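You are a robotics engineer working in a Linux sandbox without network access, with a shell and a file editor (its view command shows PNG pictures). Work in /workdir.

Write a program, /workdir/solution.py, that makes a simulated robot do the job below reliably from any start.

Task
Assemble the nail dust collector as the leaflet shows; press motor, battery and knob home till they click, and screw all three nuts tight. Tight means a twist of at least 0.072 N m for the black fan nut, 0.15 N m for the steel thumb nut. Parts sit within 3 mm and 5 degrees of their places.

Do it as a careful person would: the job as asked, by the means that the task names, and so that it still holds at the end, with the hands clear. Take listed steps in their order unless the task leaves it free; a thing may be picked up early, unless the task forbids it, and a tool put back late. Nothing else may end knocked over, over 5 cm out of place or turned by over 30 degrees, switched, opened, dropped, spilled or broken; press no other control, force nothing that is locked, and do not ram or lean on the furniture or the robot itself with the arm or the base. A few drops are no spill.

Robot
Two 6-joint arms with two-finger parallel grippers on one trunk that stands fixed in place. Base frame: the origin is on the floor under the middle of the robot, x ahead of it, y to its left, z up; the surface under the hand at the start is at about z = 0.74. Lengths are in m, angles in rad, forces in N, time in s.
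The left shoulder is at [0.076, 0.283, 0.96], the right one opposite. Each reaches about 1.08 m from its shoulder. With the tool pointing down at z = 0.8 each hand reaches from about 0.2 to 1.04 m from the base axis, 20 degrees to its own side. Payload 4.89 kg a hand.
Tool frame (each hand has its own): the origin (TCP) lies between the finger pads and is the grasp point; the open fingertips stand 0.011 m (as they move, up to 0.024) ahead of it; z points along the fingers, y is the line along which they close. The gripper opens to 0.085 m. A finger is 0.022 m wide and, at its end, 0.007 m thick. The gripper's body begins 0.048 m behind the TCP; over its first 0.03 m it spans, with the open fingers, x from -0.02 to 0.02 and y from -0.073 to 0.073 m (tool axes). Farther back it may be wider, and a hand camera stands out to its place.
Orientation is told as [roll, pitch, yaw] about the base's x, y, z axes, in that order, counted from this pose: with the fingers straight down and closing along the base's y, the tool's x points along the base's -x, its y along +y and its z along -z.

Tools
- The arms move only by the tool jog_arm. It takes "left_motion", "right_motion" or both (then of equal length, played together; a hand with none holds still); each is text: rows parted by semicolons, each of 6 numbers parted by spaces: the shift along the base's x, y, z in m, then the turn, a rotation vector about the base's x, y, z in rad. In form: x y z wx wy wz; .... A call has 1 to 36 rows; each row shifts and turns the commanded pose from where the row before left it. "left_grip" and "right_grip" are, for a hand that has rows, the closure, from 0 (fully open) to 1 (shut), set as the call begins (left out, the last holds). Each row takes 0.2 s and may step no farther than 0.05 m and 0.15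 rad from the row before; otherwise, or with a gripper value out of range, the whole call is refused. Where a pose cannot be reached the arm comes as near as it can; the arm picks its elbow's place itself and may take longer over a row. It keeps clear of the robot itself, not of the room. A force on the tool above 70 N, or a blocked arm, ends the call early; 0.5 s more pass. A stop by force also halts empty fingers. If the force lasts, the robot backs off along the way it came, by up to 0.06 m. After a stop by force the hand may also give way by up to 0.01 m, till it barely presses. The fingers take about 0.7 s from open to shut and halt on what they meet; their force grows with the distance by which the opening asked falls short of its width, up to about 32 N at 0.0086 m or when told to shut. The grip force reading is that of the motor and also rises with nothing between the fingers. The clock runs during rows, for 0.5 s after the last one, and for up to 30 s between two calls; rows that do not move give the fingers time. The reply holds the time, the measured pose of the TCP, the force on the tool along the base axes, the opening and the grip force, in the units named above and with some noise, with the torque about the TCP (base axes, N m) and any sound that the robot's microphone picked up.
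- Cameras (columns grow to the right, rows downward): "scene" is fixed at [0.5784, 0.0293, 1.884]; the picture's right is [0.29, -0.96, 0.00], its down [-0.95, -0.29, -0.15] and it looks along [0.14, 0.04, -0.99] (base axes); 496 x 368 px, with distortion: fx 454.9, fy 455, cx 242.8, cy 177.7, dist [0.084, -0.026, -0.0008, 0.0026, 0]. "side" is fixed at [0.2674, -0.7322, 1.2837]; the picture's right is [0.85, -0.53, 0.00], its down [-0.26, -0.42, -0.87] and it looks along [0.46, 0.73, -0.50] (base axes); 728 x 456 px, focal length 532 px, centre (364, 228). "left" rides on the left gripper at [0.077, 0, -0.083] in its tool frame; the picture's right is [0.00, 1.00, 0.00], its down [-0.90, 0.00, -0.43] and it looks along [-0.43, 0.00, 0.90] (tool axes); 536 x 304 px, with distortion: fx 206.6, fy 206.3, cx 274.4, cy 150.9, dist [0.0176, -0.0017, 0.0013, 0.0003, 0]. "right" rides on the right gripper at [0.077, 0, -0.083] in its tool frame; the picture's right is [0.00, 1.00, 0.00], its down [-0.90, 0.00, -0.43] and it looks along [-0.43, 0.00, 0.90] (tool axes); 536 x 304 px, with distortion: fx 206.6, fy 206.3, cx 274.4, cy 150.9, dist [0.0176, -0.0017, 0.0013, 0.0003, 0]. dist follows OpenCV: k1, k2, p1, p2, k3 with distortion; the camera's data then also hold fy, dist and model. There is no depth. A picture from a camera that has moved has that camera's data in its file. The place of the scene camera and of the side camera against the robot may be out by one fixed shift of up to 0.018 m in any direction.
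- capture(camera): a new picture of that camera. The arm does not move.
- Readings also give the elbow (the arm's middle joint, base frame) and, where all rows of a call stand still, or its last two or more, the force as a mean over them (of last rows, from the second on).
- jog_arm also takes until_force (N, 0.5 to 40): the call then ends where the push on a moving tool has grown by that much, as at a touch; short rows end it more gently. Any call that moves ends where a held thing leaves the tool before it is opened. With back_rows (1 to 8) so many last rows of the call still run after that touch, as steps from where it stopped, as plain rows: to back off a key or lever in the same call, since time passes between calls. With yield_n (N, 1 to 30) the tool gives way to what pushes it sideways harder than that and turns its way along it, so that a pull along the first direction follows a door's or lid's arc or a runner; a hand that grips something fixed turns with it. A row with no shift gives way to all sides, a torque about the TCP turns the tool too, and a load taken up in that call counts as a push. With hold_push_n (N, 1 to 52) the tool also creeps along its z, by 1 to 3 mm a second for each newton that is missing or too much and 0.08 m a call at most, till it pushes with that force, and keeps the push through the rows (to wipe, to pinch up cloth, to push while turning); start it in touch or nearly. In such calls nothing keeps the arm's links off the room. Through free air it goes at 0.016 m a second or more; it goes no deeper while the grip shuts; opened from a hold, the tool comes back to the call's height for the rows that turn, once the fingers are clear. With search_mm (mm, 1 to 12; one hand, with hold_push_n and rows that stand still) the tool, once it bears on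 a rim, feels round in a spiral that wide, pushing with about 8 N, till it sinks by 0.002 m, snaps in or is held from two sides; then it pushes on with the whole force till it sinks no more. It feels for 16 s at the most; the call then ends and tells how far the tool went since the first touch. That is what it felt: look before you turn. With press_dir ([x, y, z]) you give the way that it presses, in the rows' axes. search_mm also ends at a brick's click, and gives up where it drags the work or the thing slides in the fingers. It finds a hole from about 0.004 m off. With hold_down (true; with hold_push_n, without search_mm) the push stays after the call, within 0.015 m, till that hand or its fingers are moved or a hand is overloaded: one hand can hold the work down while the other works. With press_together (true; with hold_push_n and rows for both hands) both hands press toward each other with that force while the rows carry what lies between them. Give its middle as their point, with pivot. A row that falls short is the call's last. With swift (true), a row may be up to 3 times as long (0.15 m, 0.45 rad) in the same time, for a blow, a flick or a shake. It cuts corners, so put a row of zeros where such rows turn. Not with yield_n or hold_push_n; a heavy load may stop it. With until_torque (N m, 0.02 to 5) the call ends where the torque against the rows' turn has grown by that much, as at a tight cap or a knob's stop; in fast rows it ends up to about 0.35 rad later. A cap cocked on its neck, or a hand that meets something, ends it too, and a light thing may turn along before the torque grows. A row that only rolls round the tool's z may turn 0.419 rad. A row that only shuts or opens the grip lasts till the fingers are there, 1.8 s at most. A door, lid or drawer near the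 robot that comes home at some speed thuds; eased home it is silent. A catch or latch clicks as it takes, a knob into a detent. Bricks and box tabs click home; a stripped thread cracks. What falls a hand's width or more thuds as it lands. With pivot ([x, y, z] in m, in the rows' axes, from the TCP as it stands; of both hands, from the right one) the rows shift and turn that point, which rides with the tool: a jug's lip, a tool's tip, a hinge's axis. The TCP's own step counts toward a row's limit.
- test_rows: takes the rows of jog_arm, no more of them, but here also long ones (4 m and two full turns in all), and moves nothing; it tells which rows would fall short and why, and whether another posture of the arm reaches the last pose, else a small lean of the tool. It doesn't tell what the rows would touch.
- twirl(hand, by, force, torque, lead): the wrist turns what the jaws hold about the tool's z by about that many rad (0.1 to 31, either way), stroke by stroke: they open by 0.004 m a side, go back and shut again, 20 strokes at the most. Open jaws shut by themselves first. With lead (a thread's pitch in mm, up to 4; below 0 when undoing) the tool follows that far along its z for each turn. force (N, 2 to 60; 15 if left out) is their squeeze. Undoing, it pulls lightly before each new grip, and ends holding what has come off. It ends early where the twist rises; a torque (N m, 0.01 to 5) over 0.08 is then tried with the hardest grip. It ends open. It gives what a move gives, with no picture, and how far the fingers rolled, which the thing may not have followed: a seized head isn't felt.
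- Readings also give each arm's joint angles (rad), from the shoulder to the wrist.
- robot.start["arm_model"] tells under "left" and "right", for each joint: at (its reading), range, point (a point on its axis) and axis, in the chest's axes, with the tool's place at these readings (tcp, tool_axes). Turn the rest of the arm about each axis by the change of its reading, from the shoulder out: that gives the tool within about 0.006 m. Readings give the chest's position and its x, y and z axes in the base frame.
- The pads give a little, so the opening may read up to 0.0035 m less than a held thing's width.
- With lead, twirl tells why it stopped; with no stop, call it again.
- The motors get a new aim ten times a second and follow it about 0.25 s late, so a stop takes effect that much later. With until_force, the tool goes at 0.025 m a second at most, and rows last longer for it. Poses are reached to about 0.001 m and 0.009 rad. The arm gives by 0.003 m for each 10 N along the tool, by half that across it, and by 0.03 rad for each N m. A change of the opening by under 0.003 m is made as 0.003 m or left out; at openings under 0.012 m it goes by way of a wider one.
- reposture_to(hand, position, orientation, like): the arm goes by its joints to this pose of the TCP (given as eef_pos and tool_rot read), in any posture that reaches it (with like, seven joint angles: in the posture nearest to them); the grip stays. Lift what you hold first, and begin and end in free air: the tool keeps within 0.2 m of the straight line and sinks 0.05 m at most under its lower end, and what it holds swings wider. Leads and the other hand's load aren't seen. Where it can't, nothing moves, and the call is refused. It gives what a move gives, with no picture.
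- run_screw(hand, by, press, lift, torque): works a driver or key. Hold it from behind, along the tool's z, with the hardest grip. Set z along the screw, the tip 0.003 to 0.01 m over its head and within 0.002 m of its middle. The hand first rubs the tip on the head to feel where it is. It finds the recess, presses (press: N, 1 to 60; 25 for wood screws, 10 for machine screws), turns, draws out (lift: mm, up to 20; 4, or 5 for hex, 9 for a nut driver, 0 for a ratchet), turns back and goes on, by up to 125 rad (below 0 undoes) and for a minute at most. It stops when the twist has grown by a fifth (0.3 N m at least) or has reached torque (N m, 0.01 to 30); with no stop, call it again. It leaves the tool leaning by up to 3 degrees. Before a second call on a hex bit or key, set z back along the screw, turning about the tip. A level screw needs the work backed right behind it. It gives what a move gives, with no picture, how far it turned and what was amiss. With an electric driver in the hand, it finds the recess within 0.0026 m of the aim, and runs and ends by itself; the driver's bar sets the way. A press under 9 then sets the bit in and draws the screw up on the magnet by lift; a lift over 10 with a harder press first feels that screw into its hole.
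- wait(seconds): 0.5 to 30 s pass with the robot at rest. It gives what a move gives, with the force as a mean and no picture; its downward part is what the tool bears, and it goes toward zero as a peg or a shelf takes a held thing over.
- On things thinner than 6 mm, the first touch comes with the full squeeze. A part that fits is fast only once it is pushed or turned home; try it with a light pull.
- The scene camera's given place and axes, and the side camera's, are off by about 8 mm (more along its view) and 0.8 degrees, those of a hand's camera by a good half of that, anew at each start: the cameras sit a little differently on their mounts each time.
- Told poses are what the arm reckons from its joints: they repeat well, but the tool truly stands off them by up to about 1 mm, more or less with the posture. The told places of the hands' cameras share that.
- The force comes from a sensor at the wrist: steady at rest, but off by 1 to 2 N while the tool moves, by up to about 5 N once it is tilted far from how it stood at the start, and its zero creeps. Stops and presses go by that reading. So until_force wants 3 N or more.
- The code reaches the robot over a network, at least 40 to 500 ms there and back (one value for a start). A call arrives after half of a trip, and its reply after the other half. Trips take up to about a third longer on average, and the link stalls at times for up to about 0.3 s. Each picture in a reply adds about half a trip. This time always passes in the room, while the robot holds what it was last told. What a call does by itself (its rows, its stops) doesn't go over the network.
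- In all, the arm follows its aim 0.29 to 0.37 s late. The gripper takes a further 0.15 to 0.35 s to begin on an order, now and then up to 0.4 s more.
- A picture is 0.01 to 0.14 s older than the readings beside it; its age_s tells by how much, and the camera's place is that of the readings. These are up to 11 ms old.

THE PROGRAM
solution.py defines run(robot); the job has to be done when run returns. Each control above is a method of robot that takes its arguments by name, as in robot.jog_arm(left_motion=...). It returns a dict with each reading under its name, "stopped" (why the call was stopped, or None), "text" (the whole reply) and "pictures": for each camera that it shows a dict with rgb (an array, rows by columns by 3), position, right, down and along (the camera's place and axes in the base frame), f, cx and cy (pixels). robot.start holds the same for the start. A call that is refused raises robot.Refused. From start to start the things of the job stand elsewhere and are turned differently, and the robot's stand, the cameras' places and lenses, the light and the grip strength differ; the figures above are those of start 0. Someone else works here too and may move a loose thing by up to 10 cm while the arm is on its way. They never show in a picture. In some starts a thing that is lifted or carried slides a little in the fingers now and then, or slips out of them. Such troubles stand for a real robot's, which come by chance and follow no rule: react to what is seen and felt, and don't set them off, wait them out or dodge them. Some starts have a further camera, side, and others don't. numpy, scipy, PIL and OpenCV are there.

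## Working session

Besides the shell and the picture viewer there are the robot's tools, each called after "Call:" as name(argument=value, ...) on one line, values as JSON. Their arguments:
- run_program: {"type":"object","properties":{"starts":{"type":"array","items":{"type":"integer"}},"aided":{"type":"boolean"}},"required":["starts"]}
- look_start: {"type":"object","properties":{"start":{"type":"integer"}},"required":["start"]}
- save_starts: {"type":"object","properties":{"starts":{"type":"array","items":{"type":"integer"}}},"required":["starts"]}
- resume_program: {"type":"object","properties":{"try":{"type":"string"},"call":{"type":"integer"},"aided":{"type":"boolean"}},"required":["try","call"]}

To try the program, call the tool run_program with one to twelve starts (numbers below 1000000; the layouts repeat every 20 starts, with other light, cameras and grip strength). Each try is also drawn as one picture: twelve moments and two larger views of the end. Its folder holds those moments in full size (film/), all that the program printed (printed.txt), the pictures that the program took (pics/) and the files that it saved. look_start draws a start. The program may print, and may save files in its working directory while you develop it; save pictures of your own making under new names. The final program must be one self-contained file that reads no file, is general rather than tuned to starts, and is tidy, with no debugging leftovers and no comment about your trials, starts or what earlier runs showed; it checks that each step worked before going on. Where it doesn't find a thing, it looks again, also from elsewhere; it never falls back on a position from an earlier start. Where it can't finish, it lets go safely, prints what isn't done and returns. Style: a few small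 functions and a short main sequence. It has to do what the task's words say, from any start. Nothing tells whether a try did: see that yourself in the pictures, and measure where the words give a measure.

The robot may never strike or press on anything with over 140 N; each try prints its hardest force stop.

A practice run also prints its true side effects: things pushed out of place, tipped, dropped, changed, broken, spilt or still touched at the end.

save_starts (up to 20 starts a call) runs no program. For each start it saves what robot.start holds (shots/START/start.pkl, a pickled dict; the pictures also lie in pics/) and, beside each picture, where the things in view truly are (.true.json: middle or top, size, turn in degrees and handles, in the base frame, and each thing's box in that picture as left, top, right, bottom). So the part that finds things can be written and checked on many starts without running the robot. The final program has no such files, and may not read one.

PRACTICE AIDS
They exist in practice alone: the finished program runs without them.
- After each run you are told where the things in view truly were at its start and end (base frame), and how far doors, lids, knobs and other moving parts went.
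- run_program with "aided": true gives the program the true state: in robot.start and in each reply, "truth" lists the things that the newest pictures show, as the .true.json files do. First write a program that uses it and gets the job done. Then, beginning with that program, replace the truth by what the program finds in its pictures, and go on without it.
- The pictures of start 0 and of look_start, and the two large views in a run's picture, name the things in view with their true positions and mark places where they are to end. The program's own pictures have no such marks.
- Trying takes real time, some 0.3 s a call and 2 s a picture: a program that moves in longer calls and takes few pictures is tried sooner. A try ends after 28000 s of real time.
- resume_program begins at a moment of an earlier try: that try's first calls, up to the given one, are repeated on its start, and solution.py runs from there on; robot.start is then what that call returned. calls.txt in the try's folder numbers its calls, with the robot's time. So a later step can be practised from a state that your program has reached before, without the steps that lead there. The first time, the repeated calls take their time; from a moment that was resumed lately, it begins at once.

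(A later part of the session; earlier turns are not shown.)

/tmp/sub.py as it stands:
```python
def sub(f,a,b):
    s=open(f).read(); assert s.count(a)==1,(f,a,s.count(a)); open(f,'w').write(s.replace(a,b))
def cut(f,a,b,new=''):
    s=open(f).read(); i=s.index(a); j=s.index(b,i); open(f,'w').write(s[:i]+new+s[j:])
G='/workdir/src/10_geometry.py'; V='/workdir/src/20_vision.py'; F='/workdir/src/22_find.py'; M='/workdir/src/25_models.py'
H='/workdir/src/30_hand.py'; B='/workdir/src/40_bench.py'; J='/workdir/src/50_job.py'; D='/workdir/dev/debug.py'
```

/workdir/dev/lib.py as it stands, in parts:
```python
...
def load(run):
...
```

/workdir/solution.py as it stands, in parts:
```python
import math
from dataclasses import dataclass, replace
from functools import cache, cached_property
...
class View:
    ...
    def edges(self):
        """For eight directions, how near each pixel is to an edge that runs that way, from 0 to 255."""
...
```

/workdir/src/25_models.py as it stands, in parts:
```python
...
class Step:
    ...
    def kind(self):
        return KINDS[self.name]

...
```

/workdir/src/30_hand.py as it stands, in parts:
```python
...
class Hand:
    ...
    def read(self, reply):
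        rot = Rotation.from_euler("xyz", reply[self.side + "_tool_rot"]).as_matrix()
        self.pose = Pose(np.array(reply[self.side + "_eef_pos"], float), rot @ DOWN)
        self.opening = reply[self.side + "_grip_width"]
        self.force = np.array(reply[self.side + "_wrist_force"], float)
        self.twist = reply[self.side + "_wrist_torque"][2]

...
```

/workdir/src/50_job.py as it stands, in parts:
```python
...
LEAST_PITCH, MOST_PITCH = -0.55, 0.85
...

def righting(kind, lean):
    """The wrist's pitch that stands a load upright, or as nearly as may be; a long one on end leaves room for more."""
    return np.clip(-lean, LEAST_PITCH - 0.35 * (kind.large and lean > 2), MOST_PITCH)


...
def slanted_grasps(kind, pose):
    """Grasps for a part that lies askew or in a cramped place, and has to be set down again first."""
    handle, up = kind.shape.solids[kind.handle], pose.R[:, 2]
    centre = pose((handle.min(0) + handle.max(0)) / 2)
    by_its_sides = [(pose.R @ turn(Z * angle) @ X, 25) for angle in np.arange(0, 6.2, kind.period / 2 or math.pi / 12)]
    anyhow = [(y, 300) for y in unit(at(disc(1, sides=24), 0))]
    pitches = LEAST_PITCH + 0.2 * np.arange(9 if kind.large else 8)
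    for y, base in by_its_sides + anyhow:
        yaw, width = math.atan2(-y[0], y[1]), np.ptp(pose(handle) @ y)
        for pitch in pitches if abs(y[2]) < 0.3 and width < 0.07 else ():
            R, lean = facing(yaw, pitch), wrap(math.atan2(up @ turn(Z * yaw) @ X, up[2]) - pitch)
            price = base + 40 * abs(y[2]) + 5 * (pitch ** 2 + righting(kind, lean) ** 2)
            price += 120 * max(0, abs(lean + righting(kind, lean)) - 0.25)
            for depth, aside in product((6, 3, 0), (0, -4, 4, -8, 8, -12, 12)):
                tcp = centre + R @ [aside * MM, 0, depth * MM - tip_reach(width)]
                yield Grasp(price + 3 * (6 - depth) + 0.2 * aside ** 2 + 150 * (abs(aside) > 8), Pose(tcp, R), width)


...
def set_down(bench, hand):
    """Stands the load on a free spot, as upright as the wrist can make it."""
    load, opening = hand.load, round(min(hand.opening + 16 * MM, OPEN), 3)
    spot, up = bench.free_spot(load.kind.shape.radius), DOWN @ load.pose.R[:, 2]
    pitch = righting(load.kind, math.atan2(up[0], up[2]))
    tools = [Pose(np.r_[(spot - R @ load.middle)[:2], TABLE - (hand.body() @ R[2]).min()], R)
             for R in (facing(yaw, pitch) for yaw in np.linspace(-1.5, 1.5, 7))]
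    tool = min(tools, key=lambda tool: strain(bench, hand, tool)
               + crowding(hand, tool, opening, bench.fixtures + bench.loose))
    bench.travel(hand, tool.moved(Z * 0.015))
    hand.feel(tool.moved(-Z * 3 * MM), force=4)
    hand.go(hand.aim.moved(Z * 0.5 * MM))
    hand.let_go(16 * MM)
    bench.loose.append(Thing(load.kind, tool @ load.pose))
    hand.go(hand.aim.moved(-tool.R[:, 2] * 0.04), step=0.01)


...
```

```bash
cd /workdir; W=200 ./stp 028_start104 3 | head -60; W=200 ./stp 028_start100 4 | head -40; W=200 ./stp 028_start104 4 | head -40;
```

```text
154@346 install =========== fan_nut
164@364 search -> fan_nut [585.5 221.5 748. ] y1.4 t0.0 s0.48 v50
164@364 inspect -> left fan_nut [585.5 221.5 748. ] y1.4 t0.0 s0.48 v50
164@364 best_grasp -> price 5 sq 1 wall 180 str 449 [585.5 221.5 774.8] head 0.02 tilt 0.00 w20 o36 room {'board': 4.0} v50
169@375 l feel{6} [586.2 221. 774.9] yaw 0.03 F [-0.1 -0.2 0.6] T [ 3. -2. 1.] w 36.5 ff 0 
171@378 take -> w 19.7 held [ 0.1 0. -26.9] y0.0 t0.0 v51
175@387 check_load v52 was 0.05 slid 0.34 dz 2.7 free 0.43 d [-1.4 0.8 -0.8] t5.0
175@387 refit_housing -> True [593.8 -6.8 740. ] y-88.3 t0.0 ['0.32', '0.27', '0.75'] v52
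178@393 l feel{5} [592.4 35.3 819. ] yaw 2.35 F [-0.4 0.7 0.4] T [-11. -9. 1.] w 19.7 ff 43 r7 touch
178@393 lower -> 9.6 at [ 0.1 -0.2] v52
179@396 l {push 5} [592.7 35.1 818.9] yaw 2.35 F [-0.5 1.1 4.4] T [-14. -5. 1.] w 19.7 ff 42 
183@402 l feel{5} [593.2 34.9 819. ] yaw 2.34 F [-0.2 1. 0. ] T [-17. -3. 1.] w 19.7 ff 43 r7 touch
183@402 lower -> 9.6 at [-0.2 0.5] v52
184@405 l {push 5} [593.5 34.7 818.9] yaw 2.35 F [-1.5 1.9 6.4] T [-16. -2. 1.] w 19.7 ff 43 
188@411 l feel{5} [591.9 34.2 819. ] yaw 2.35 F [-0.1 1.4 0.3] T [-21. -4. 1.] w 19.7 ff 43 r7 touch
188@411 lower -> 9.6 at [-0. 0.2] v52
189@414 l {push 5} [592.2 34. 818.9] yaw 2.35 F [-1.7 1.6 6.5] T [-10. -6. 1.] w 19.7 ff 43 
193@420 l feel{5} [590.2 34.6 819. ] yaw 2.35 F [0.4 0. 0.7] T [0. 2. 1.] w 19.7 ff 43 r7 touch
193@420 lower -> 9.6 at [-0.7 -0.5] v52
194@423 l {push 5} [590.4 34.5 818.9] yaw 2.35 F [-0.3 0.4 4.6] T [2. 1. 2.] w 19.7 ff 43 
198@430 l feel{5} [591.3 36.5 819.1] yaw 2.35 F [0.6 0.4 1. ] T [-8. 4. 0.] w 19.7 ff 43 r7 touch
198@430 lower -> 9.7 at [ 0. -0.] v52
199@433 l {push 5} [591.6 36.3 819. ] yaw 2.35 F [-0.4 0.8 5.2] T [-5. 3. 0.] w 19.7 ff 43 
203@439 l feel{5} [592.8 37. 819. ] yaw 2.35 F [-0.2 0.5 -0.2] T [-11. -7. 1.] w 19.7 ff 43 r7 touch
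203@439 lower -> 9.6 at [0.1 0.1] v52
204@442 l {push 5} [593.1 37. 818.8] yaw 2.35 F [-1.6 0.7 6.1] T [ 1. -8. 1.] w 19.7 ff 43 
208@448 l feel{5} [594. 36.3 818.9] yaw 2.35 F [-0.1 0.7 0.9] T [-10. -6. 1.] w 19.7 ff 43 r7 touch
208@448 lower -> 9.5 at [0.2 0.5] v52
209@451 l {push 5} [594.2 36.1 818.8] yaw 2.35 F [-0.3 0.8 4.5] T [-8. -3. 1.] w 19.7 ff 43 
215@459 check_load v53 was 0.05 slid 0.36 dz 2.7 free 0.45 d [-1.4 1.6 -1.4] t2.9
215@459 refit_housing -> True [594.3 -5.9 740. ] y-88.4 t0.0 ['0.47'] v53
218@466 l feel{5} [592.8 37.2 819. ] yaw 2.35 F [-0.3 0.3 0.7] T [-4. -8. 1.] w 19.7 ff 43 r7 touch
218@466 lower -> 9.6 at [-0. 0.8] v53
219@468 l {push 5} [593.2 36.9 818.9] yaw 2.35 F [-0.8 0.5 4.4] T [-5. -8. 0.] w 19.7 ff 43 
223@475 l feel{5} [593.9 35.2 819. ] yaw 2.36 F [-0.1 0. 0.2] T [-2. -7. 1.] w 19.7 ff 43 r7 touch
223@475 lower -> 9.6 at [ 0. -0.1] v53
224@478 l {push 5} [594.3 35. 818.9] yaw 2.36 F [-0.7 0.5 4.6] T [-4. -5. 2.] w 19.7 ff 43 
228@484 l feel{5} [591.7 35.1 819. ] yaw 2.35 F [-0.8 0.2 0.8] T [ -4. -11. 0.] w 19.7 ff 43 r6 touch
228@484 lower -> 9.6 at [-0.7 0.2] v53
229@487 l {push 5} [591.9 34.9 818.9] yaw 2.35 F [-1.5 0.9 6.3] T [ 1. -4. 1.] w 19.7 ff 43 
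233@494 l feel{5} [591.5 36.5 819. ] yaw 2.35 F [-0.1 0.9 0.6] T [-14. -6. 0.] w 19.7 ff 43 r7 touch
233@494 lower -> 9.6 at [0.1 0.5] v53
234@496 l {push 5} [591.9 36.2 818.9] yaw 2.35 F [-1.1 1. 4.2] T [ -8. -10. 1.] w 19.7 ff 43 
238@503 l feel{5} [591.3 37.5 819.1] yaw 2.36 F [0.1 0.3 0.6] T [-6. -2. 0.] w 19.7 ff 42 r7 touch
238@503 lower -> 9.7 at [-0.5 0.1] v53
239@506 l {push 5} [592.1 37.3 818.6] yaw 2.36 F [-2. 0.9 6.5] T [ -4. -15. -1.] w 19.7 ff 43 
243@512 l feel{5} [592.9 38. 819.2] yaw 2.35 F [-0.5 0.2 0.5] T [-4. -7. 0.] w 19.7 ff 43 r6 touch
243@512 lower -> 9.8 at [-0.3 0.2] v53
244@515 l {push 5} [593.2 37.8 819.1] yaw 2.35 F [-2.2 1.3 6.4] T [ -7. -12. 1.] w 19.7 ff 43 
248@521 l feel{5} [594. 36.3 818.9] yaw 2.35 F [-0.5 1. 0. ] T [-16. -11. 0.] w 19.7 ff 43 r7 touch
248@521 lower -> 9.5 at [-0.3 -0.5] v53
249@524 l {push 5} [594.4 36. 818.8] yaw 2.35 F [-1.2 1.7 5.9] T [-14. -4. 0.] w 19.7 ff 43 
255@532 check_load v54 was 0.05 slid 0.33 dz 2.8 free 0.42 d [-1.5 1.4 -1.2] t3.3
255@532 refit_housing -> True [595.7 -7.7 740. ] y-88.4 t0.0 ['0.46'] v54
258@538 l feel{5} [594.5 34.1 819.1] yaw 2.35 F [0.4 0.4 0.4] T [-5. 2. 0.] w 19.7 ff 43 r7 touch
258@538 lower -> 9.7 at [-0.2 -0.1] v54
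259@546 l {push 5, 'search_mm': 4} [598.1 34.3 813.8] yaw 2.35 F [-0.8 0.9 0. ] T [ -8. -10. 0.] w 19.7 ff 43 HEARD pop r10 it sank and bears again, or is held from two sides the left tool went since 
259@546 bring_in -> goal [594.7 34.2 809.4] off [3.4 0.1 4.4] v54
260@548 l {} [598.1 34.3 813.9] yaw 2.35 F [-0.7 0.3 -0.3] T [-4. -9. 0.] w 35.6 ff 0 HEARD snap 
260@548 DROP fan_nut 0/0 over [0. 0. 0.]
278@564 install =========== pad
284@577 refit_housing -> True [726.8 34.3 740. ] y-104.5 t0.0 ['0.75', '0.84'] v62
294@593 search -> pad [488. 3.3 769.8] y-150.8 t179.0 s0.68 v65
294@593 inspect -> left pad [488. 3.3 769.8] y-150.8 t179.0 s0.68 v65
294@593 best_grasp -> price 170 sq 0 wall 444 str 668 [498.5 3.4 764.5] head -0.01 tilt 0.85 w56 o72 room {'housing': 8.1} v65
299@617 l feel{6} [513.5 2.5 777.4] yaw -0.01 F [-1.5 -1.5 1. ] T [ 7. -25. -21.] w 72.0 ff 0 r6 touch
299@617 TROUBLE the pad can't be reached: the fingers met something
306@629 refit_housing -> True [726.7 34.1 740. ] y-104.4 t0.0 ['0.73', '0.84'] v68
313@644 search -> pad [488.5 3.3 769.8] y-71.6 t179.3 s0.82 v71
313@644 inspect -> left pad [488.5 3.3 769.8] y-71.6 t179.3 s0.82 v71
313@644 best_grasp -> price 183 sq 0 wall 444 str 668 [498.4 3.4 769.5] head -0.01 tilt 0.85 w56 o72 room {} v71
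319@654 l feel{6} [498.8 3.4 769.5] yaw -0.01 F [-0.3 -1.1 -0.3] T [ 6. 2. -16.] w 72.0 ff 0 
321@657 take -> w 56.0 held [-6.7 -0. -7.9] y90.0 t131.4 v72
321@657 set_down left
321@657 free_spot -> [507.8 4.1 740. ] v72
324@666 l feel{4} [492.1 4.3 797.5] yaw -0.00 F [ 3.1 1.9 -0.9] T [-14. 10. -22.] w 56.0 ff 39 r12 touch
338@688 search -> pad [575.8 4.3 769.6] y143.1 t179.6 s0.70 v75
348@715 search -> pad [575.8 4.4 769.6] y-158.2 t178.8 s0.70 v78
348@715 inspect -> left pad [575.8 4.4 769.6] y-158.2 t178.8 s0.70 v78
348@715 best_grasp -> price 211 sq 0 wall 429 str 460 [568.8 4.7 767. ] head -0.01 tilt 0.55 w56 o72 room {} v78
353@724 l feel{6} [568.8 4.5 767.1] yaw -0.01 F [1.9 0.8 0.2] T [-5. 25. -4.] w 72.0 ff 0 
355@727 take -> w 56.0 held [ 7.2 -0. -1.8] y90.0 t149.1 v79
355@727 set_down left
355@727 free_spot -> [507.8 4.1 740. ] v79
359@738 l feel{4} [518.7 3.9 798.5] yaw 0.00 F [-1. -1.3 -0.6] T [ 6. -4. -16.] w 56.0 ff 40 r12 touch
373@760 search -> pad [457.5 4.8 769.4] y17.8 t179.0 s0.70 v82
383@790 search -> pad [457.6 4.8 769.7] y29.0 t179.2 s0.70 v85
383@790 inspect -> left pad [457.6 4.8 769.7] y29.0 t179.2 s0.70 v85
383@790 best_grasp -> price 169 sq 0 wall 454 str 681 [465.7 4.7 769.1] head -0.03 tilt 1.05 w56 o72 room {'housing': 4.0} v85
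388@799 l feel{6} [465.7 5.1 768.4] yaw -0.02 F [ 0.1 -0.7 -1.4] T [ 2. 19. -14.] w 72.0 ff 0 
390@802 take -> w 56.0 held [-4.7 -0. -6.5] y-90.0 t119.4 v86
390@802 set_down left
390@802 free_spot -> [507.8 4.1 740. ] v86
393@811 l feel{4} [492.9 3.6 792.2] yaw 0.01 F [ 2.7 1.9 -1. ] T [-12. 11. -21.] w 56.0 ff 40 r12 touch
407@833 search -> pad [476.4 3.9 740. ] y89.9 t0.0 s0.71 v89
417@863 search -> pad [476.6 3.8 740. ] y90.0 t0.0 s0.74 v92
417@863 inspect -> left pad [476.6 3.8 740. ] y90.0 t0.0 s0.74 v92
417@863 best_grasp -> price 0 sq 1 wall 426 str 476 [476.6 3.8 769.7] head -0.00 tilt 0.00 w56 o72 room {} v92
422@871 l feel{6} [477. 3.4 769.3] yaw 0.00 F [-0.2 -0.7 0.7] T [11. -5. 2.] w 72.0 ff 0 
424@874 take -> w 56.0 held [ -0.1 0. -29.5] y90.0 t0.0 v93
405@888 install =========== pad
411@901 refit_housing -> True [593.6 -5.7 740. ] y-88.1 t0.0 ['0.32', '0.73'] v75
421@919 search -> pad [361.4 2.6 773.6] y65.5 t179.5 s0.57 v78
421@919 inspect -> left pad [361.4 2.6 773.6] y65.5 t179.5 s0.57 v78
421@919 best_grasp -> price 170 sq 0 wall 392 str 563 [371.8 2.8 768.3] head -0.00 tilt 0.85 w56 o72 room {} v78
426@944 l feel{6} [372.5 2.9 767.6] yaw 0.01 F [-4.8 -3.5 -2.2] T [ 29. -25. -42.] w 72.4 ff 0 
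428@947 take -> w 55.9 held [-11.8 -0. -4.7] y-90.0 t131.2 v79
428@947 set_down left
428@947 free_spot -> [384.7 4.3 740. ] v79
431@956 l feel{4} [374.2 3.7 800.5] yaw 0.00 F [ 0.8 2.7 -0.1] T [-17. 10. -20.] w 55.9 ff 42 r13 touch
445@980 search -> pad [449.1 3.3 772.7] y-66.7 t179.0 s0.58 v82
455@1009 search -> pad [450.8 3. 772.2] y122.1 t179.3 s0.58 v85
455@1009 inspect -> left pad [450.8 3. 772.2] y122.1 t179.3 s0.58 v85
455@1009 best_grasp -> price 209 sq 0 wall 380 str 379 [443.5 3.2 769.6] head -0.01 tilt 0.55 w56 o72 room {} v85
460@1034 l feel{6} [444.4 3.2 770.7] yaw -0.01 F [0.6 3. 0. ] T [-32. 12. -15.] w 72.1 ff 0 
462@1037 take -> w 55.9 held [ 6.9 -0. -1.2] y-90.0 t148.3 v86
462@1037 set_down left
462@1037 free_spot -> [384.7 4.3 740. ] v86
466@1048 l feel{4} [395.5 4.2 800.6] yaw 0.00 F [-4.7 -3.3 -1.8] T [ 26. -25. -39.] w 55.9 ff 43 r9 touch
480@1072 search -> pad [333. 3.8 771.7] y-11.6 t178.8 s0.56 v89
490@1103 search -> pad [331.4 3.7 772.2] y9.0 t179.2 s0.59 v92
490@1103 inspect -> left pad [331.4 3.7 772.2] y9.0 t179.2 s0.59 v92
490@1103 best_grasp -> price 171 sq 0 wall 389 str 538 [341.6 3.9 766.9] head 0.01 tilt 0.85 w56 o72 room {} v92
495@1126 l feel{6} [341.3 4.6 766.6] yaw 0.01 F [-4.2 -3.2 -1.6] T [ 26. -25. -39.] w 72.1 ff 0 
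497@1130 take -> w 55.9 held [-11. -0. -4.1] y90.0 t131.9 v93
497@1130 set_down left
497@1130 free_spot -> [384.7 4.3 740. ] v93
500@1139 l feel{4} [374.3 4.2 795. ] yaw 0.01 F [ 0.4 3. -1.7] T [-18. -3. -23.] w 55.9 ff 42 
514@1163 search -> pad [453.7 1.7 771.7] y-77.0 t178.8 s0.60 v96
524@1191 search -> pad [456.1 1.7 771.5] y126.3 t178.4 s0.58 v99
524@1191 inspect -> left pad [456.1 1.7 771.5] y126.3 t178.4 s0.58 v99
524@1191 best_grasp -> price 209 sq 0 wall 386 str 387 [448.7 1.9 768.9] head 0.02 tilt 0.55 w55 o71 room {} v99
529@1214 l feel{6} [448.4 1.4 769.2] yaw 0.03 F [ 1.1 2.3 -0.5] T [-22. 14. -9.] w 71.3 ff 0 
531@1218 take -> w 55.9 held [ 7.6 -0. -2. ] y-90.0 t148.0 v100
531@1218 set_down left
531@1218 free_spot -> [384.7 4.3 740. ] v100
535@1229 l feel{4} [395.4 4. 802.1] yaw 0.00 F [-4.8 -3.4 -1.9] T [ 28. -23. -41.] w 55.9 ff 42 r10 touch
549@1253 search -> pad [327.5 3.8 772.1] y-109.3 t179.5 s0.58 v103
559@1284 search -> pad [327.4 3.8 772.1] y5.6 t179.3 s0.58 v106
559@1284 inspect -> left pad [327.4 3.8 772.1] y5.6 t179.3 s0.58 v106
```

```bash
cd /workdir; cp -r src /tmp/src_028; ./py - <<'E'
exec(open('/tmp/sub.py').read())
sub(J,'''def righting(kind, lean):
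    """The wrist's pitch that stands a load upright, or as nearly as may be; a long one on end leaves room for more."""
    return np.clip(-lean, LEAST_PITCH - 0.35 * (kind.large and lean > 2), MOST_PITCH)''','''def righting(lean):
    """The wrist's pitch that stands a load upright, or as nearly as may be."""
    return np.clip(-lean, LEAST_PITCH, MOST_PITCH)''')
sub(J,'''    pitches = LEAST_PITCH + 0.2 * np.arange(9 if kind.large else 8)
''','')
sub(J,'for pitch in pitches if','for pitch in np.linspace(LEAST_PITCH, MOST_PITCH, 8) if')
sub(J,'righting(kind, lean) ** 2','righting(lean) ** 2')
sub(J,'lean + righting(kind, lean)','lean + righting(lean)')
sub(J,'righting(load.kind, math','righting(math')
E
cat src/20_vision.py src/22_find.py
```

```text
# ---------------------------------------------------------------- pictures and fitting

class View:
    """One picture, with the pose of its camera corrected by the hand's mount."""

    def __init__(self, picture, eye):
        self.rgb = np.asarray(picture["rgb"], np.uint8)
        self.image = cv2.GaussianBlur(np.sqrt(self.rgb.astype(np.float32) + 6) * 16, (0, 0), 0.6)
        axes = np.c_[picture["right"], picture["down"], picture["along"]]
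        self.told = Pose(np.array(picture["position"], float), Rotation.from_matrix(axes).as_matrix())
        self.f = np.array([picture["f"], picture.get("fy", picture["f"])])
        self.centre = np.array([picture["cx"], picture["cy"]])
        self.dist = np.array(picture.get("dist", np.zeros(5)), float)
        self.eye, self.tool, self.screen = eye, None, None
        self.free = np.ones(self.rgb.shape[:2], np.uint8)

    @property
    def pose(self):
        return self.told @ self.eye.mount

    def pixels(self, local):
        x, y = (local[:, :2] / local[:, 2:].clip(0.01)).clip(-2.2, 2.2).T
        k1, k2, p1, p2, k3 = self.dist
        r = x * x + y * y
        s = 1 + r * (k1 + r * (k2 + r * k3))
        return np.c_[x * s + 2 * p1 * x * y + p2 * (r + 2 * x * x),
                     y * s + 2 * p2 * x * y + p1 * (r + 2 * y * y)] * self.f + self.centre

    def project(self, points):
        return self.pixels(self.pose.inverse()(points))

    def sample(self, image, px, border=cv2.BORDER_REPLICATE):
        return cv2.remap(image, px.astype(np.float32), None, cv2.INTER_LINEAR, borderMode=border)

    def sees(self, px):
        return self.sample(self.free, px[None], cv2.BORDER_CONSTANT)[0] > 0

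    def shows(self, point):
        """Whether the point is in view past the screen, a thing that may stand in the way."""
        return not (self.screen and self.screen.hides(point, self.pose.p))

    def silhouette(self, points):
        mask = np.zeros_like(self.free)
        return cv2.fillConvexPoly(mask, cv2.convexHull(self.project(points).round().astype(np.int32)), 1)

    def blank(self, *solids):
        """Leaves what these solids hide out of all further use."""
        for points in solids:
            self.free[self.silhouette(points) > 0] = 0
        self.free = cv2.erode(self.free, np.ones((5, 5), np.uint8), borderValue=0)

    def cast(self):
        """The tint of the brightest things in the picture."""
        seen = self.rgb[self.free > 0] + 6.0
        return np.median(tint(seen[seen.sum(1) >= np.percentile(seen.sum(1), 96)]), axis=0)

    @cached_property
    def colours(self):
        """For each material, how much each pixel looks like it, from 0 to 255."""
        rgb = cv2.GaussianBlur(self.rgb.astype(np.float32), (0, 0), 0.7) + 6
        seen = rgb[self.free > 0]
        greys = seen[(abs(tint(seen) - self.eye.white - [0.03, 0]) < 0.2).all(1)]
        if not len(greys):
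            greys = seen
        logs = np.log(rgb / np.median(greys[tint(greys)[:, 1] >= np.median(tint(greys)[:, 1])], axis=0))
        red, blue, light = logs[..., 0] - logs[..., 1], logs[..., 2] - logs[..., 1], logs.mean(2)
        around = cv2.medianBlur(self.rgb, 41).astype(np.float32) + 6
        power, upright_edge, slanted_edge = (cv2.GaussianBlur(part, (0, 0), 2.0) for part in self.gradients())
        rounded = power - np.hypot(upright_edge, slanted_edge)
        grey, coppery = ramp(np.hypot(red, blue / 2), 0.2, 0.1), ramp(red + 0.22 * blue, 0.13, 0.22)
        black = ramp(np.log(rgb.max(2) / around.max(2).clip(np.median(seen) / 1.5)), -0.5, -1.0)
        yellow = ramp(blue, -1.0, -1.4) * (1 - coppery) * ramp(light, -1.2, -0.8)
        maps = dict(white=grey * ramp(light, 0.05, 0.25), steel=grey * rounded / (rounded + 150), black=black,
                    battery=np.maximum(ramp(np.log(rgb.max(2) / np.median(seen)), -0.7, -1.1), yellow),
                    blue=ramp(blue, 0.15, 0.35) * ramp(red, -0.1, -0.4),
                    green=ramp(red, -0.55, -0.85) * ramp(blue, 0.1, 0),
                    pink=ramp(red, 0.12, 0.22) * ramp(blue, -0.2, -0.1), copper=coppery * ramp(blue, -0.06, -0.16),
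                    wood=ramp(blue, -0.2, -0.4) * ramp(red, 0, 0.1) * (1 - coppery))
        return {name: np.uint8(255 * likeness) for name, likeness in maps.items()}

    def gradients(self):
        gx, gy = (cv2.Sobel(self.image, -1, *axis) / 6 for axis in ((1, 0), (0, 1)))
        return (gy * gy + gx * gx).sum(2), (gy * gy - gx * gx).sum(2), -2 * (gx * gy).sum(2)

    @cached_property
    def edges(self):
        """For eight directions, how near each pixel is to an edge that runs that way, from 0 to 255."""
        _, upright_edge, slanted_edge = self.gradients()
        maps = []
        for angle in np.arange(8) * math.pi / 4:
            power = (upright_edge * math.cos(angle) + slanted_edge * math.sin(angle)).clip(0)
            maps.append(np.uint8(cv2.GaussianBlur(255 * power / (power + 60), (0, 0), 1.2)) * self.free)
        return np.pad(maps, ((0, 0), (1, 1), (1, 1)))


def tint(rgb):
    return np.log(rgb[:, ::2] / rgb[:, 1:2])


def ramp(value, zero, one):
    return ((value - zero) / (one - zero)).clip(0, 1)


def edge_profiles(view, shape, pose, offsets):
    """The colour steps across each visible edge of the shape, and how those edges move."""
    camera = view.pose
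    index = shape.visible(pose.inverse()(camera.p))
    relative = camera.inverse() @ pose
    local = relative(shape.points[index])
    px = view.pixels(local)
    along = view.pixels(local + shape.tangents[index] @ relative.R.T * shape.lengths[index]) - px
    keep = view.sees(px) & (local[:, 2] > 0.03) if len(px) else np.zeros(0, bool)
    if not keep.any():
        return None
    local, px, along = local[keep], px[keep], along[keep]
    normal = unit(along[:, ::-1] * [1, -1])
    line = px[:, None] + normal[:, None] * offsets[:, None]
    step = sum(view.sample(view.image, line + (along * s + normal * 0.7)[:, None])
               - view.sample(view.image, line + (along * s - normal * 0.7)[:, None]) for s in (-0.3, 0.3))
    pull = np.c_[normal, -(normal * local[:, :2]).sum(1) / local[:, 2]] * view.f[0] / local[:, 2:]
    return np.linalg.norm(step, axis=2) / 3.5, np.linalg.norm(along, axis=1), local, pull


def edge_offsets(view, shape, pose, reach):
    offsets = np.arange(-reach, reach + 0.01, 0.5)
    found = edge_profiles(view, shape, pose, offsets)
    if found is None:
        return None
    steps, lengths, local, pull = found
    peaks = (steps[:, 1:-1] >= steps[:, :-2]) & (steps[:, 1:-1] > steps[:, 2:])
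    merit = peaks * np.sqrt(steps[:, 1:-1]) * np.exp(-(offsets[1:-1] / reach) ** 2)
    rows, best = np.arange(len(steps)), merit.argmax(1) + 1
    a, b, c = steps[rows, best - 1], steps[rows, best], steps[rows, best + 1]
    offset = offsets[best] + (0.25 * (a - c) / np.minimum(a - 2 * b + c, -1e-6)).clip(-0.3, 0.3)
    return offset, peaks.any(1) * b * b / (b * b + 30), lengths, local, pull


def edge_match(views, shape, pose):
    """The share of the shape's visible edges that the pictures bear out."""
    good = total = 0.0
    for view in views:
        found = edge_offsets(view, shape, pose, 2)
        if found:
            offset, strength, lengths = found[:3]
            good += (lengths * strength * np.exp(-(offset / 0.8) ** 2)).sum()
            total += lengths.sum()
    return good / (total + 10)


def fit(views, shape, pose, slack, reaches=(6, 4, 3, 2, 2, 2), eye=None):
    """Moves the pose, within about its slack, onto the pictured edges; with an eye, its mount too."""
    start = pose
    stiffness = 1 / np.r_[slack, [6 * MM] * 3, [0.012] * 3] ** 2
    for reach in reaches:
        A, b = [], []
        for view in views:
            found = edge_offsets(view, shape, pose, reach)
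            if found:
                offset, strength, lengths, local, pull = found
                camera = view.pose
                world = pull @ camera.R.T
                A.append(np.c_[world, np.cross(camera(local) - pose.p, world),
                               -pull * (view.eye is eye), -np.cross(local, pull) * (view.eye is eye)])
                b.append(np.c_[offset, strength * lengths])
        if not A:
            break
        count = 12 if eye else 6
        A, (offset, weight), prior = np.vstack(A)[:, :count], np.vstack(b).T, stiffness[:count]
        drift = np.r_[pose.p - start.p, turn_of(pose.R @ start.R.T)]
        if eye:
            drift = np.r_[drift, eye.mount.p, turn_of(eye.mount.R)]
        x = np.zeros(count)
        for _ in range(5):
            w = weight / (1 + ((offset - A @ x) / (0.22 * reach)) ** 2) ** 2
            x = np.linalg.solve(A.T @ (A * w[:, None]) + np.diag(prior), A.T @ (w * offset) - prior * drift)
        pose = pose.moved(x[:3]).turned(x[3:6])
        if eye:
            eye.mount = eye.mount @ Pose(x[6:9], turn(x[9:]))
    return pose


# ---------------------------------------------------------------- finding things

TABLE = 0.74
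FLOORS = (TABLE + 8 * MM, TABLE)
LIKELY, SURE = 0.33, 0.62
FREELY = [5 * MM, 5 * MM, 4 * MM, 0.2, 0.2, 0.2]
RESTING = [5 * MM, 5 * MM, 0.2 * MM, 0.001, 0.001, 0.2]
ON_TABLE = [0.01, 0.01, 0.02 * MM, 0.0001, 0.0001, 0.1]


@dataclass(eq=False)
class Kind:
    name: str
    shape: Shape
    colour: str
    period: float = 0.0         # the least turn that leaves it unchanged; 0 if it is round
    leans: tuple = (0,)         # the tilts at which it is sought
    handle: int = 0             # which of its solids the fingers take
    two_faced: bool = False     # it looks much the same upside down
    share: float = 0.2          # how much of its outline has its colour, at the least
    shelves: tuple = ()         # heights at which another thing may come to lie on it

    @property
    def large(self):
        return self.shape.radius > 0.045

    def attitudes(self, lean):
        """The ways in which it may lie at that lean."""
        step = min(0.5, 6 * MM / self.shape.radius)
        return [turn(Z * yaw) @ turn(Y * lean) @ turn(Z * side)
                for side in np.arange(0, self.period * bool(lean) or 0.1, math.pi / 4)
                for yaw in np.arange(0, 2 * math.pi if lean else self.period or 0.1, step)]


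@dataclass(eq=False)
class Thing:
    kind: Kind
    pose: Pose
    score: float = 0.0
    views: tuple = ()

    @property
    def middle(self):
        return self.pose(self.kind.shape.middle)

    @property
    def corners(self):
        return self.pose(self.kind.shape.corners)

    @property
    def top(self):
        return self.corners[:, 2].max()

    def distance(self, points):
        return self.kind.shape.distance(self.pose.inverse()(points))

    def clearance(self, points):
        return self.kind.shape.clearance(self.pose.inverse()(points))

    def hides(self, point, eye):
        return self.kind.shape.hides(*(self.pose.inverse()(p) for p in ([point], eye)))[0]

    def flipped(self):
        return replace(self, pose=self.pose @ Pose(2 * self.kind.shape.middle, turn(X * math.pi)))


def best_views(views, point, count=3):
    def merit(view):
        ray = point - view.pose.p
        in_picture = view.sees(view.project(point + at(disc(15, sides=6), 0))).mean()
        return view.shows(point) * in_picture * -ray[2] / (ray @ ray)
    return [view for view in sorted(views, key=merit, reverse=True)[:count] if merit(view) > 0]


def patches(views, kind, area, height):
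    """Places in the area where the kind's colour makes a patch of about its size, with their strength, strongest first."""
    size = min(kind.shape.radius, 0.1)
    cell = max(2.5 * MM, size / 10)
    grid = np.mgrid[area[0][0]:area[1][0]:cell, area[0][1]:area[1][1]:cell, height:height + 1].T[0]
    total, weight = np.zeros((2, *grid.shape[:2]))
    for view in views:
        px, ray = view.project(grid.reshape(-1, 3)).reshape(len(grid), -1, 2), grid - view.pose.p
        trust = view.sample(view.free, px, cv2.BORDER_CONSTANT) * (ray[..., 2] / (ray * ray).sum(2)) ** 4
        total += trust * view.sample(view.colours[kind.colour], px) / 255
        weight += trust
    inner, outer = (cv2.GaussianBlur(total / (weight + 1e-3), (0, 0), k * size / cell) for k in (0.5, 1.2))
    response, window = inner - 0.8 * outer, np.ones((2 * round(size / cell) + 1,) * 2, np.uint8)
    peaks = (response == cv2.dilate(response, window)) & (response > 0.03)
    return sorted(zip(grid[peaks], response[peaks]), key=lambda pair: -pair[1])


def slide_scores(views, shape, pose, shifts):
    """How well the pictures bear out the shape's edges, for each shift of its pose."""
    total, seen = np.zeros(len(shifts)), np.full(len(shifts), 25.0)
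    for view in views:
        camera = view.pose
        index, relative = shape.visible(pose.inverse()(camera.p), 70), camera.inverse() @ pose
        local = relative(shape.points[index])
        px = view.pixels(local)
        along = view.pixels(local + shape.tangents[index] @ relative.R.T * MM) - px
        way = np.round(np.arctan2(along[:, 1], along[:, 0]) * 8 / math.pi).astype(int) % 8
        x, y, z = local.T.astype(np.float32)[:, None] + (shifts @ camera.R).T.astype(np.float32)[..., None]
        warp = (px + 1.5 - local[:, :2] / local[:, 2:] * view.f).astype(np.float32)
        u, v = ((w / z.clip(0.01) * view.f[i] + warp[:, i]).clip(0, view.free.shape[1 - i] + 1).astype(int)
                for i, w in enumerate((x, y)))
        total += view.edges[way, v, u].sum(1)
        seen += np.pad(view.free, 1)[v, u].sum(1)
    return total / seen


def guesses(views, shape, attitudes, point, span, floors):
    """Poses near the point that rest on one of the floors, the best borne out first."""
    steps = np.arange(-span, span, 1.6 * np.linalg.norm(point - views[0].pose.p) / views[0].f[0])
    shifts = np.stack(np.meshgrid(steps, steps, floors), -1).reshape(-1, 3) - floors[0] * Z
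    scored = []
    for R in attitudes:
        pose = Pose(np.r_[(point - R @ shape.middle)[:2], floors[0] - (shape.corners @ R[2]).min(initial=0)], R)
        scores = slide_scores(views, shape, pose, shifts)
        scored.append((scores.max(), pose.moved(shifts[scores.argmax()])))
    return [pose for _, pose in sorted(scored, key=lambda pair: -pair[0])]


def judged(views, kind, pose, floors=FLOORS):
    """The thing as fitted from this pose on, with its score; level if it may be, on the first floor if in doubt."""
    shape = kind.shape
    pose = fit(views, shape, pose, FREELY, (9, 7, 5, 4, 3, 2, 2) if shape.radius > 0.06 else (4, 3, 2, 2, 2))
    match = edge_match(views, shape, pose)
    if pose.tilt < 0.4:
        floor = min(floors, key=lambda z: abs(z - pose.p[2]) + 3 * MM * (z != floors[0]))
        level = upright(*pose(shape.middle)[:2], floor, pose.yaw)
        refitted = fit(views, shape, level, RESTING, (3, 2, 2))
        if 1.12 * edge_match(views, shape, refitted) > match:
            pose, match = upright(*refitted.p[:2], floor, refitted.yaw), 1.12 * edge_match(views, shape, refitted)
        elif pose.tilt * shape.radius < 2.2 * MM and abs(pose.p[2] - floor) < 5 * MM:
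            pose = level
    thing = Thing(kind, pose, views=views)
    masks = [view.silhouette(thing.corners) & view.free for view in views]
    share = sum((view.colours[kind.colour] * mask).sum() for view, mask in zip(views, masks)) / (np.sum(masks) + 1) / 255
    witnesses = sum(view.shows(thing.middle + Z * (thing.top - thing.middle[2]) / 2) for view in views)
    return replace(thing, score=match * min(1, share / kind.share) * min(1, 0.7 * witnesses))


def best_of(things):
    return max(filter(None, things), key=lambda thing: thing.score, default=None)


def recognise(views, kind, area, others=(), floors=FLOORS, least=LIKELY):
    """The best match for the kind in the area, apart from the other things, or None."""
    def vacant(point):
        return all(other.distance(point[None]) > 4 * MM for other in others)

    shape, merits = kind.shape, {}
    places = [place for place in patches(views, kind, area, np.mean(floors) + shape.middle[2]) if vacant(place[0])]
    for point, strength in places[:6]:
        near = best_views(views, point)
        for lean in kind.leans if near else ():
            for pose in guesses(near, shape, kind.attitudes(lean), point, 6 * MM + 0.65 * shape.radius, floors)[:3]:
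                thing = judged(near, kind, pose, floors)
                if thing.score > least and vacant(thing.middle):
                    merits[thing] = thing.score * strength ** 0.5
            if merits and best_of(merits).score > SURE + 0.12 * (lean != kind.leans[-1]):
                return best_of(merits)
    return max(merits, key=merits.get, default=None)


def blots(view, colour):
    """Where the picture has the colour, with each patch filled out to its convex outline."""
    mask = cv2.morphologyEx(np.uint8(view.colours[colour] > 127) & view.free, cv2.MORPH_OPEN, np.ones((2, 2)))
    for contour in cv2.findContours(mask, cv2.RETR_EXTERNAL, cv2.CHAIN_APPROX_SIMPLE)[0]:
        cv2.fillConvexPoly(mask, cv2.convexHull(contour), 1)
    return mask


def enclosed(view, row_sums, clouds):
    """For each cloud of points, the sum over the pixels within its outline, from running sums along the rows."""
    px = view.project(clouds.reshape(-1, 3)).reshape(len(clouds), -1, 2).clip(0, view.free.shape[::-1])
    rim = np.take_along_axis(px, (px @ disc(1, sides=16).T).argmax(1)[..., None], 1)
    sides = np.roll(rim, -1, 1) - rim
    return sum(view.sample(row_sums, rim + sides * t) * sides[..., 1] for t in np.arange(0.1, 1, 0.2)).sum(1) / 5


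def tumbled(views, kind, area):
    """A large part at any height and tilt: its outline is first laid over its colour, then fitted to the edges."""
    shape = kind.shape
    points = shape.corners[ConvexHull(shape.corners).vertices] - shape.middle
    gains = [np.cumsum((blots(view, kind.colour) - 0.4) * view.free, 1, np.float32) for view in views]

    def attitude(angles):
        return turn(angles * [1, 1, 0]) @ turn(angles * Z)

    def miss(x):
        clouds = points @ attitude(x[3:].T).swapaxes(1, 2) + x[:3].T[:, None]
        return 3e5 * (TABLE - clouds[..., 2]).clip(0).max(1) - sum(enclosed(*pair, clouds) for pair in zip(views, gains))

    bounds = [*area.T, (TABLE, TABLE + 0.13), (-1.6, 1.6), (-1.6, 1.6), (-3.2, 3.2)]
    x = differential_evolution(miss, bounds, strategy="currenttobest1bin", maxiter=150, popsize=25, tol=0,
                               recombination=0.9, seed=0, polish=False, updating="deferred", vectorized=True).x
    yaws = np.arange(0, kind.period, 0.11) if kind.period < 1 else (0, math.pi / 2)
    turns = [attitude(x[3:]) @ turn(X * flip) @ turn(Z * yaw) for flip, yaw in product((0, math.pi), yaws)]
    pose = best_of(judged(views, kind, Pose(x[:3] - R @ shape.middle - Z * lower, R))
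                   for R, lower in product(turns, (0, 7 * MM))).pose
    if kind.handle and pose.R[2, 2] < -0.2:    # its bare underside fits the outline of the top just as well
        pose = pose @ Pose(Z * kind.shelves[0] * MM, turn(X * math.pi))
    return judged(views, kind, pose)
```

```bash
cd /workdir; ./py - <<'E'
exec(open('/tmp/sub.py').read())
sub(G,'import math\n','''"""Assembles the nail dust collector, part by part in the leaflet's order.

The hand cameras find each part by its colour and by fitting a model of its edges. The part is then gripped,
felt into its seat, and pressed home or screwed tight. A step that goes wrong is backed out of and begun anew.
"""
import math
''')
E
./mk dev/debug.py; awk 'length>124' src/*.py | wc -l; awk '{ if (length>m) m=length } END {print m}' src/*.py; python3 -m pyflakes solution.py 2>/dev/null | head; sed -n 80,120p dev/debug.py; cat dev/dsum.py | head -40
```

```text
1
126
        try: return f(*a,**k)
        except (Trouble,RuntimeError): raise
        except Exception: log(traceback.format_exc()); print(traceback.format_exc()[-700:]); raise
    owner.__setitem__(name,g) if isinstance(owner,dict) else setattr(owner,name,g)
_guard(G,'install'); _guard(G,'draw_near'); _guard(Bench,'get_to_know')
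_run=run
def run(robot):
    try: _run(Spy(robot)); print('END %d views %d MB'%(NV[0],__import__('resource').getrusage(0).ru_maxrss/1e3))
    except Cap: log('CAP'); print('CAP')
    except Exception: log(traceback.format_exc()); print(traceback.format_exc()[-600:])
from lib import *
import re
for run in sorted(sum([glob.glob('/workdir/runs/%s_*'%a) for a in sys.argv[1:]],[])):
    txt=open(run+'/log.txt').read(); parts=re.split(r'(?=\n\d+@\d+ install =====)',txt)[1:]
    for i,p in enumerate(parts):
        m=re.search(r'(\d+)@(\d+) DROP (\w+) (\S+) over \[(.*?)\]',p)
        if not m: continue
        name=m.group(3); after=p[m.end():]; vs=[int(x) for x in re.findall(r' v(\d+) cpu',after)]
        tr=None; H=None
        for n in range(vs[0]-1,vs[0]+6) if vs else ():
            f=run+'/view%03d.pkl'%n
            if not os.path.exists(f): break
            d=pickle.load(open(f,'rb'))
            H=next((tpose(t) for t in d['truth'] if NAMES.get(t['name'])=='housing'),H)
            c=[t for t in d['truth'] if NAMES.get(t['name'])==name]
            if c and H and tr is None:
                over=H(np.array(m.group(5).split(),float)*MM); c=min(c,key=lambda t:np.linalg.norm(t['centre'][:2]-over[:2])); tr='%s t%d v%d'%((H.inverse()(c['centre'])*1e3).round(),c['tilt'],n)
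        end=int(re.findall(r'\d+@(\d+) ',p)[-1])
        res='FAILED' if 'FAILED' in p else 'ok' if 'check_place ->' in p else 'cut'
        print(run[-2:],'%-9s'%name,'over',np.array(m.group(5).split(),float).round(),'->',tr,res,end-int(m.group(2)),'D'*after.count('set_down'),'!'*(after.count('TROUBLE')-1))
```

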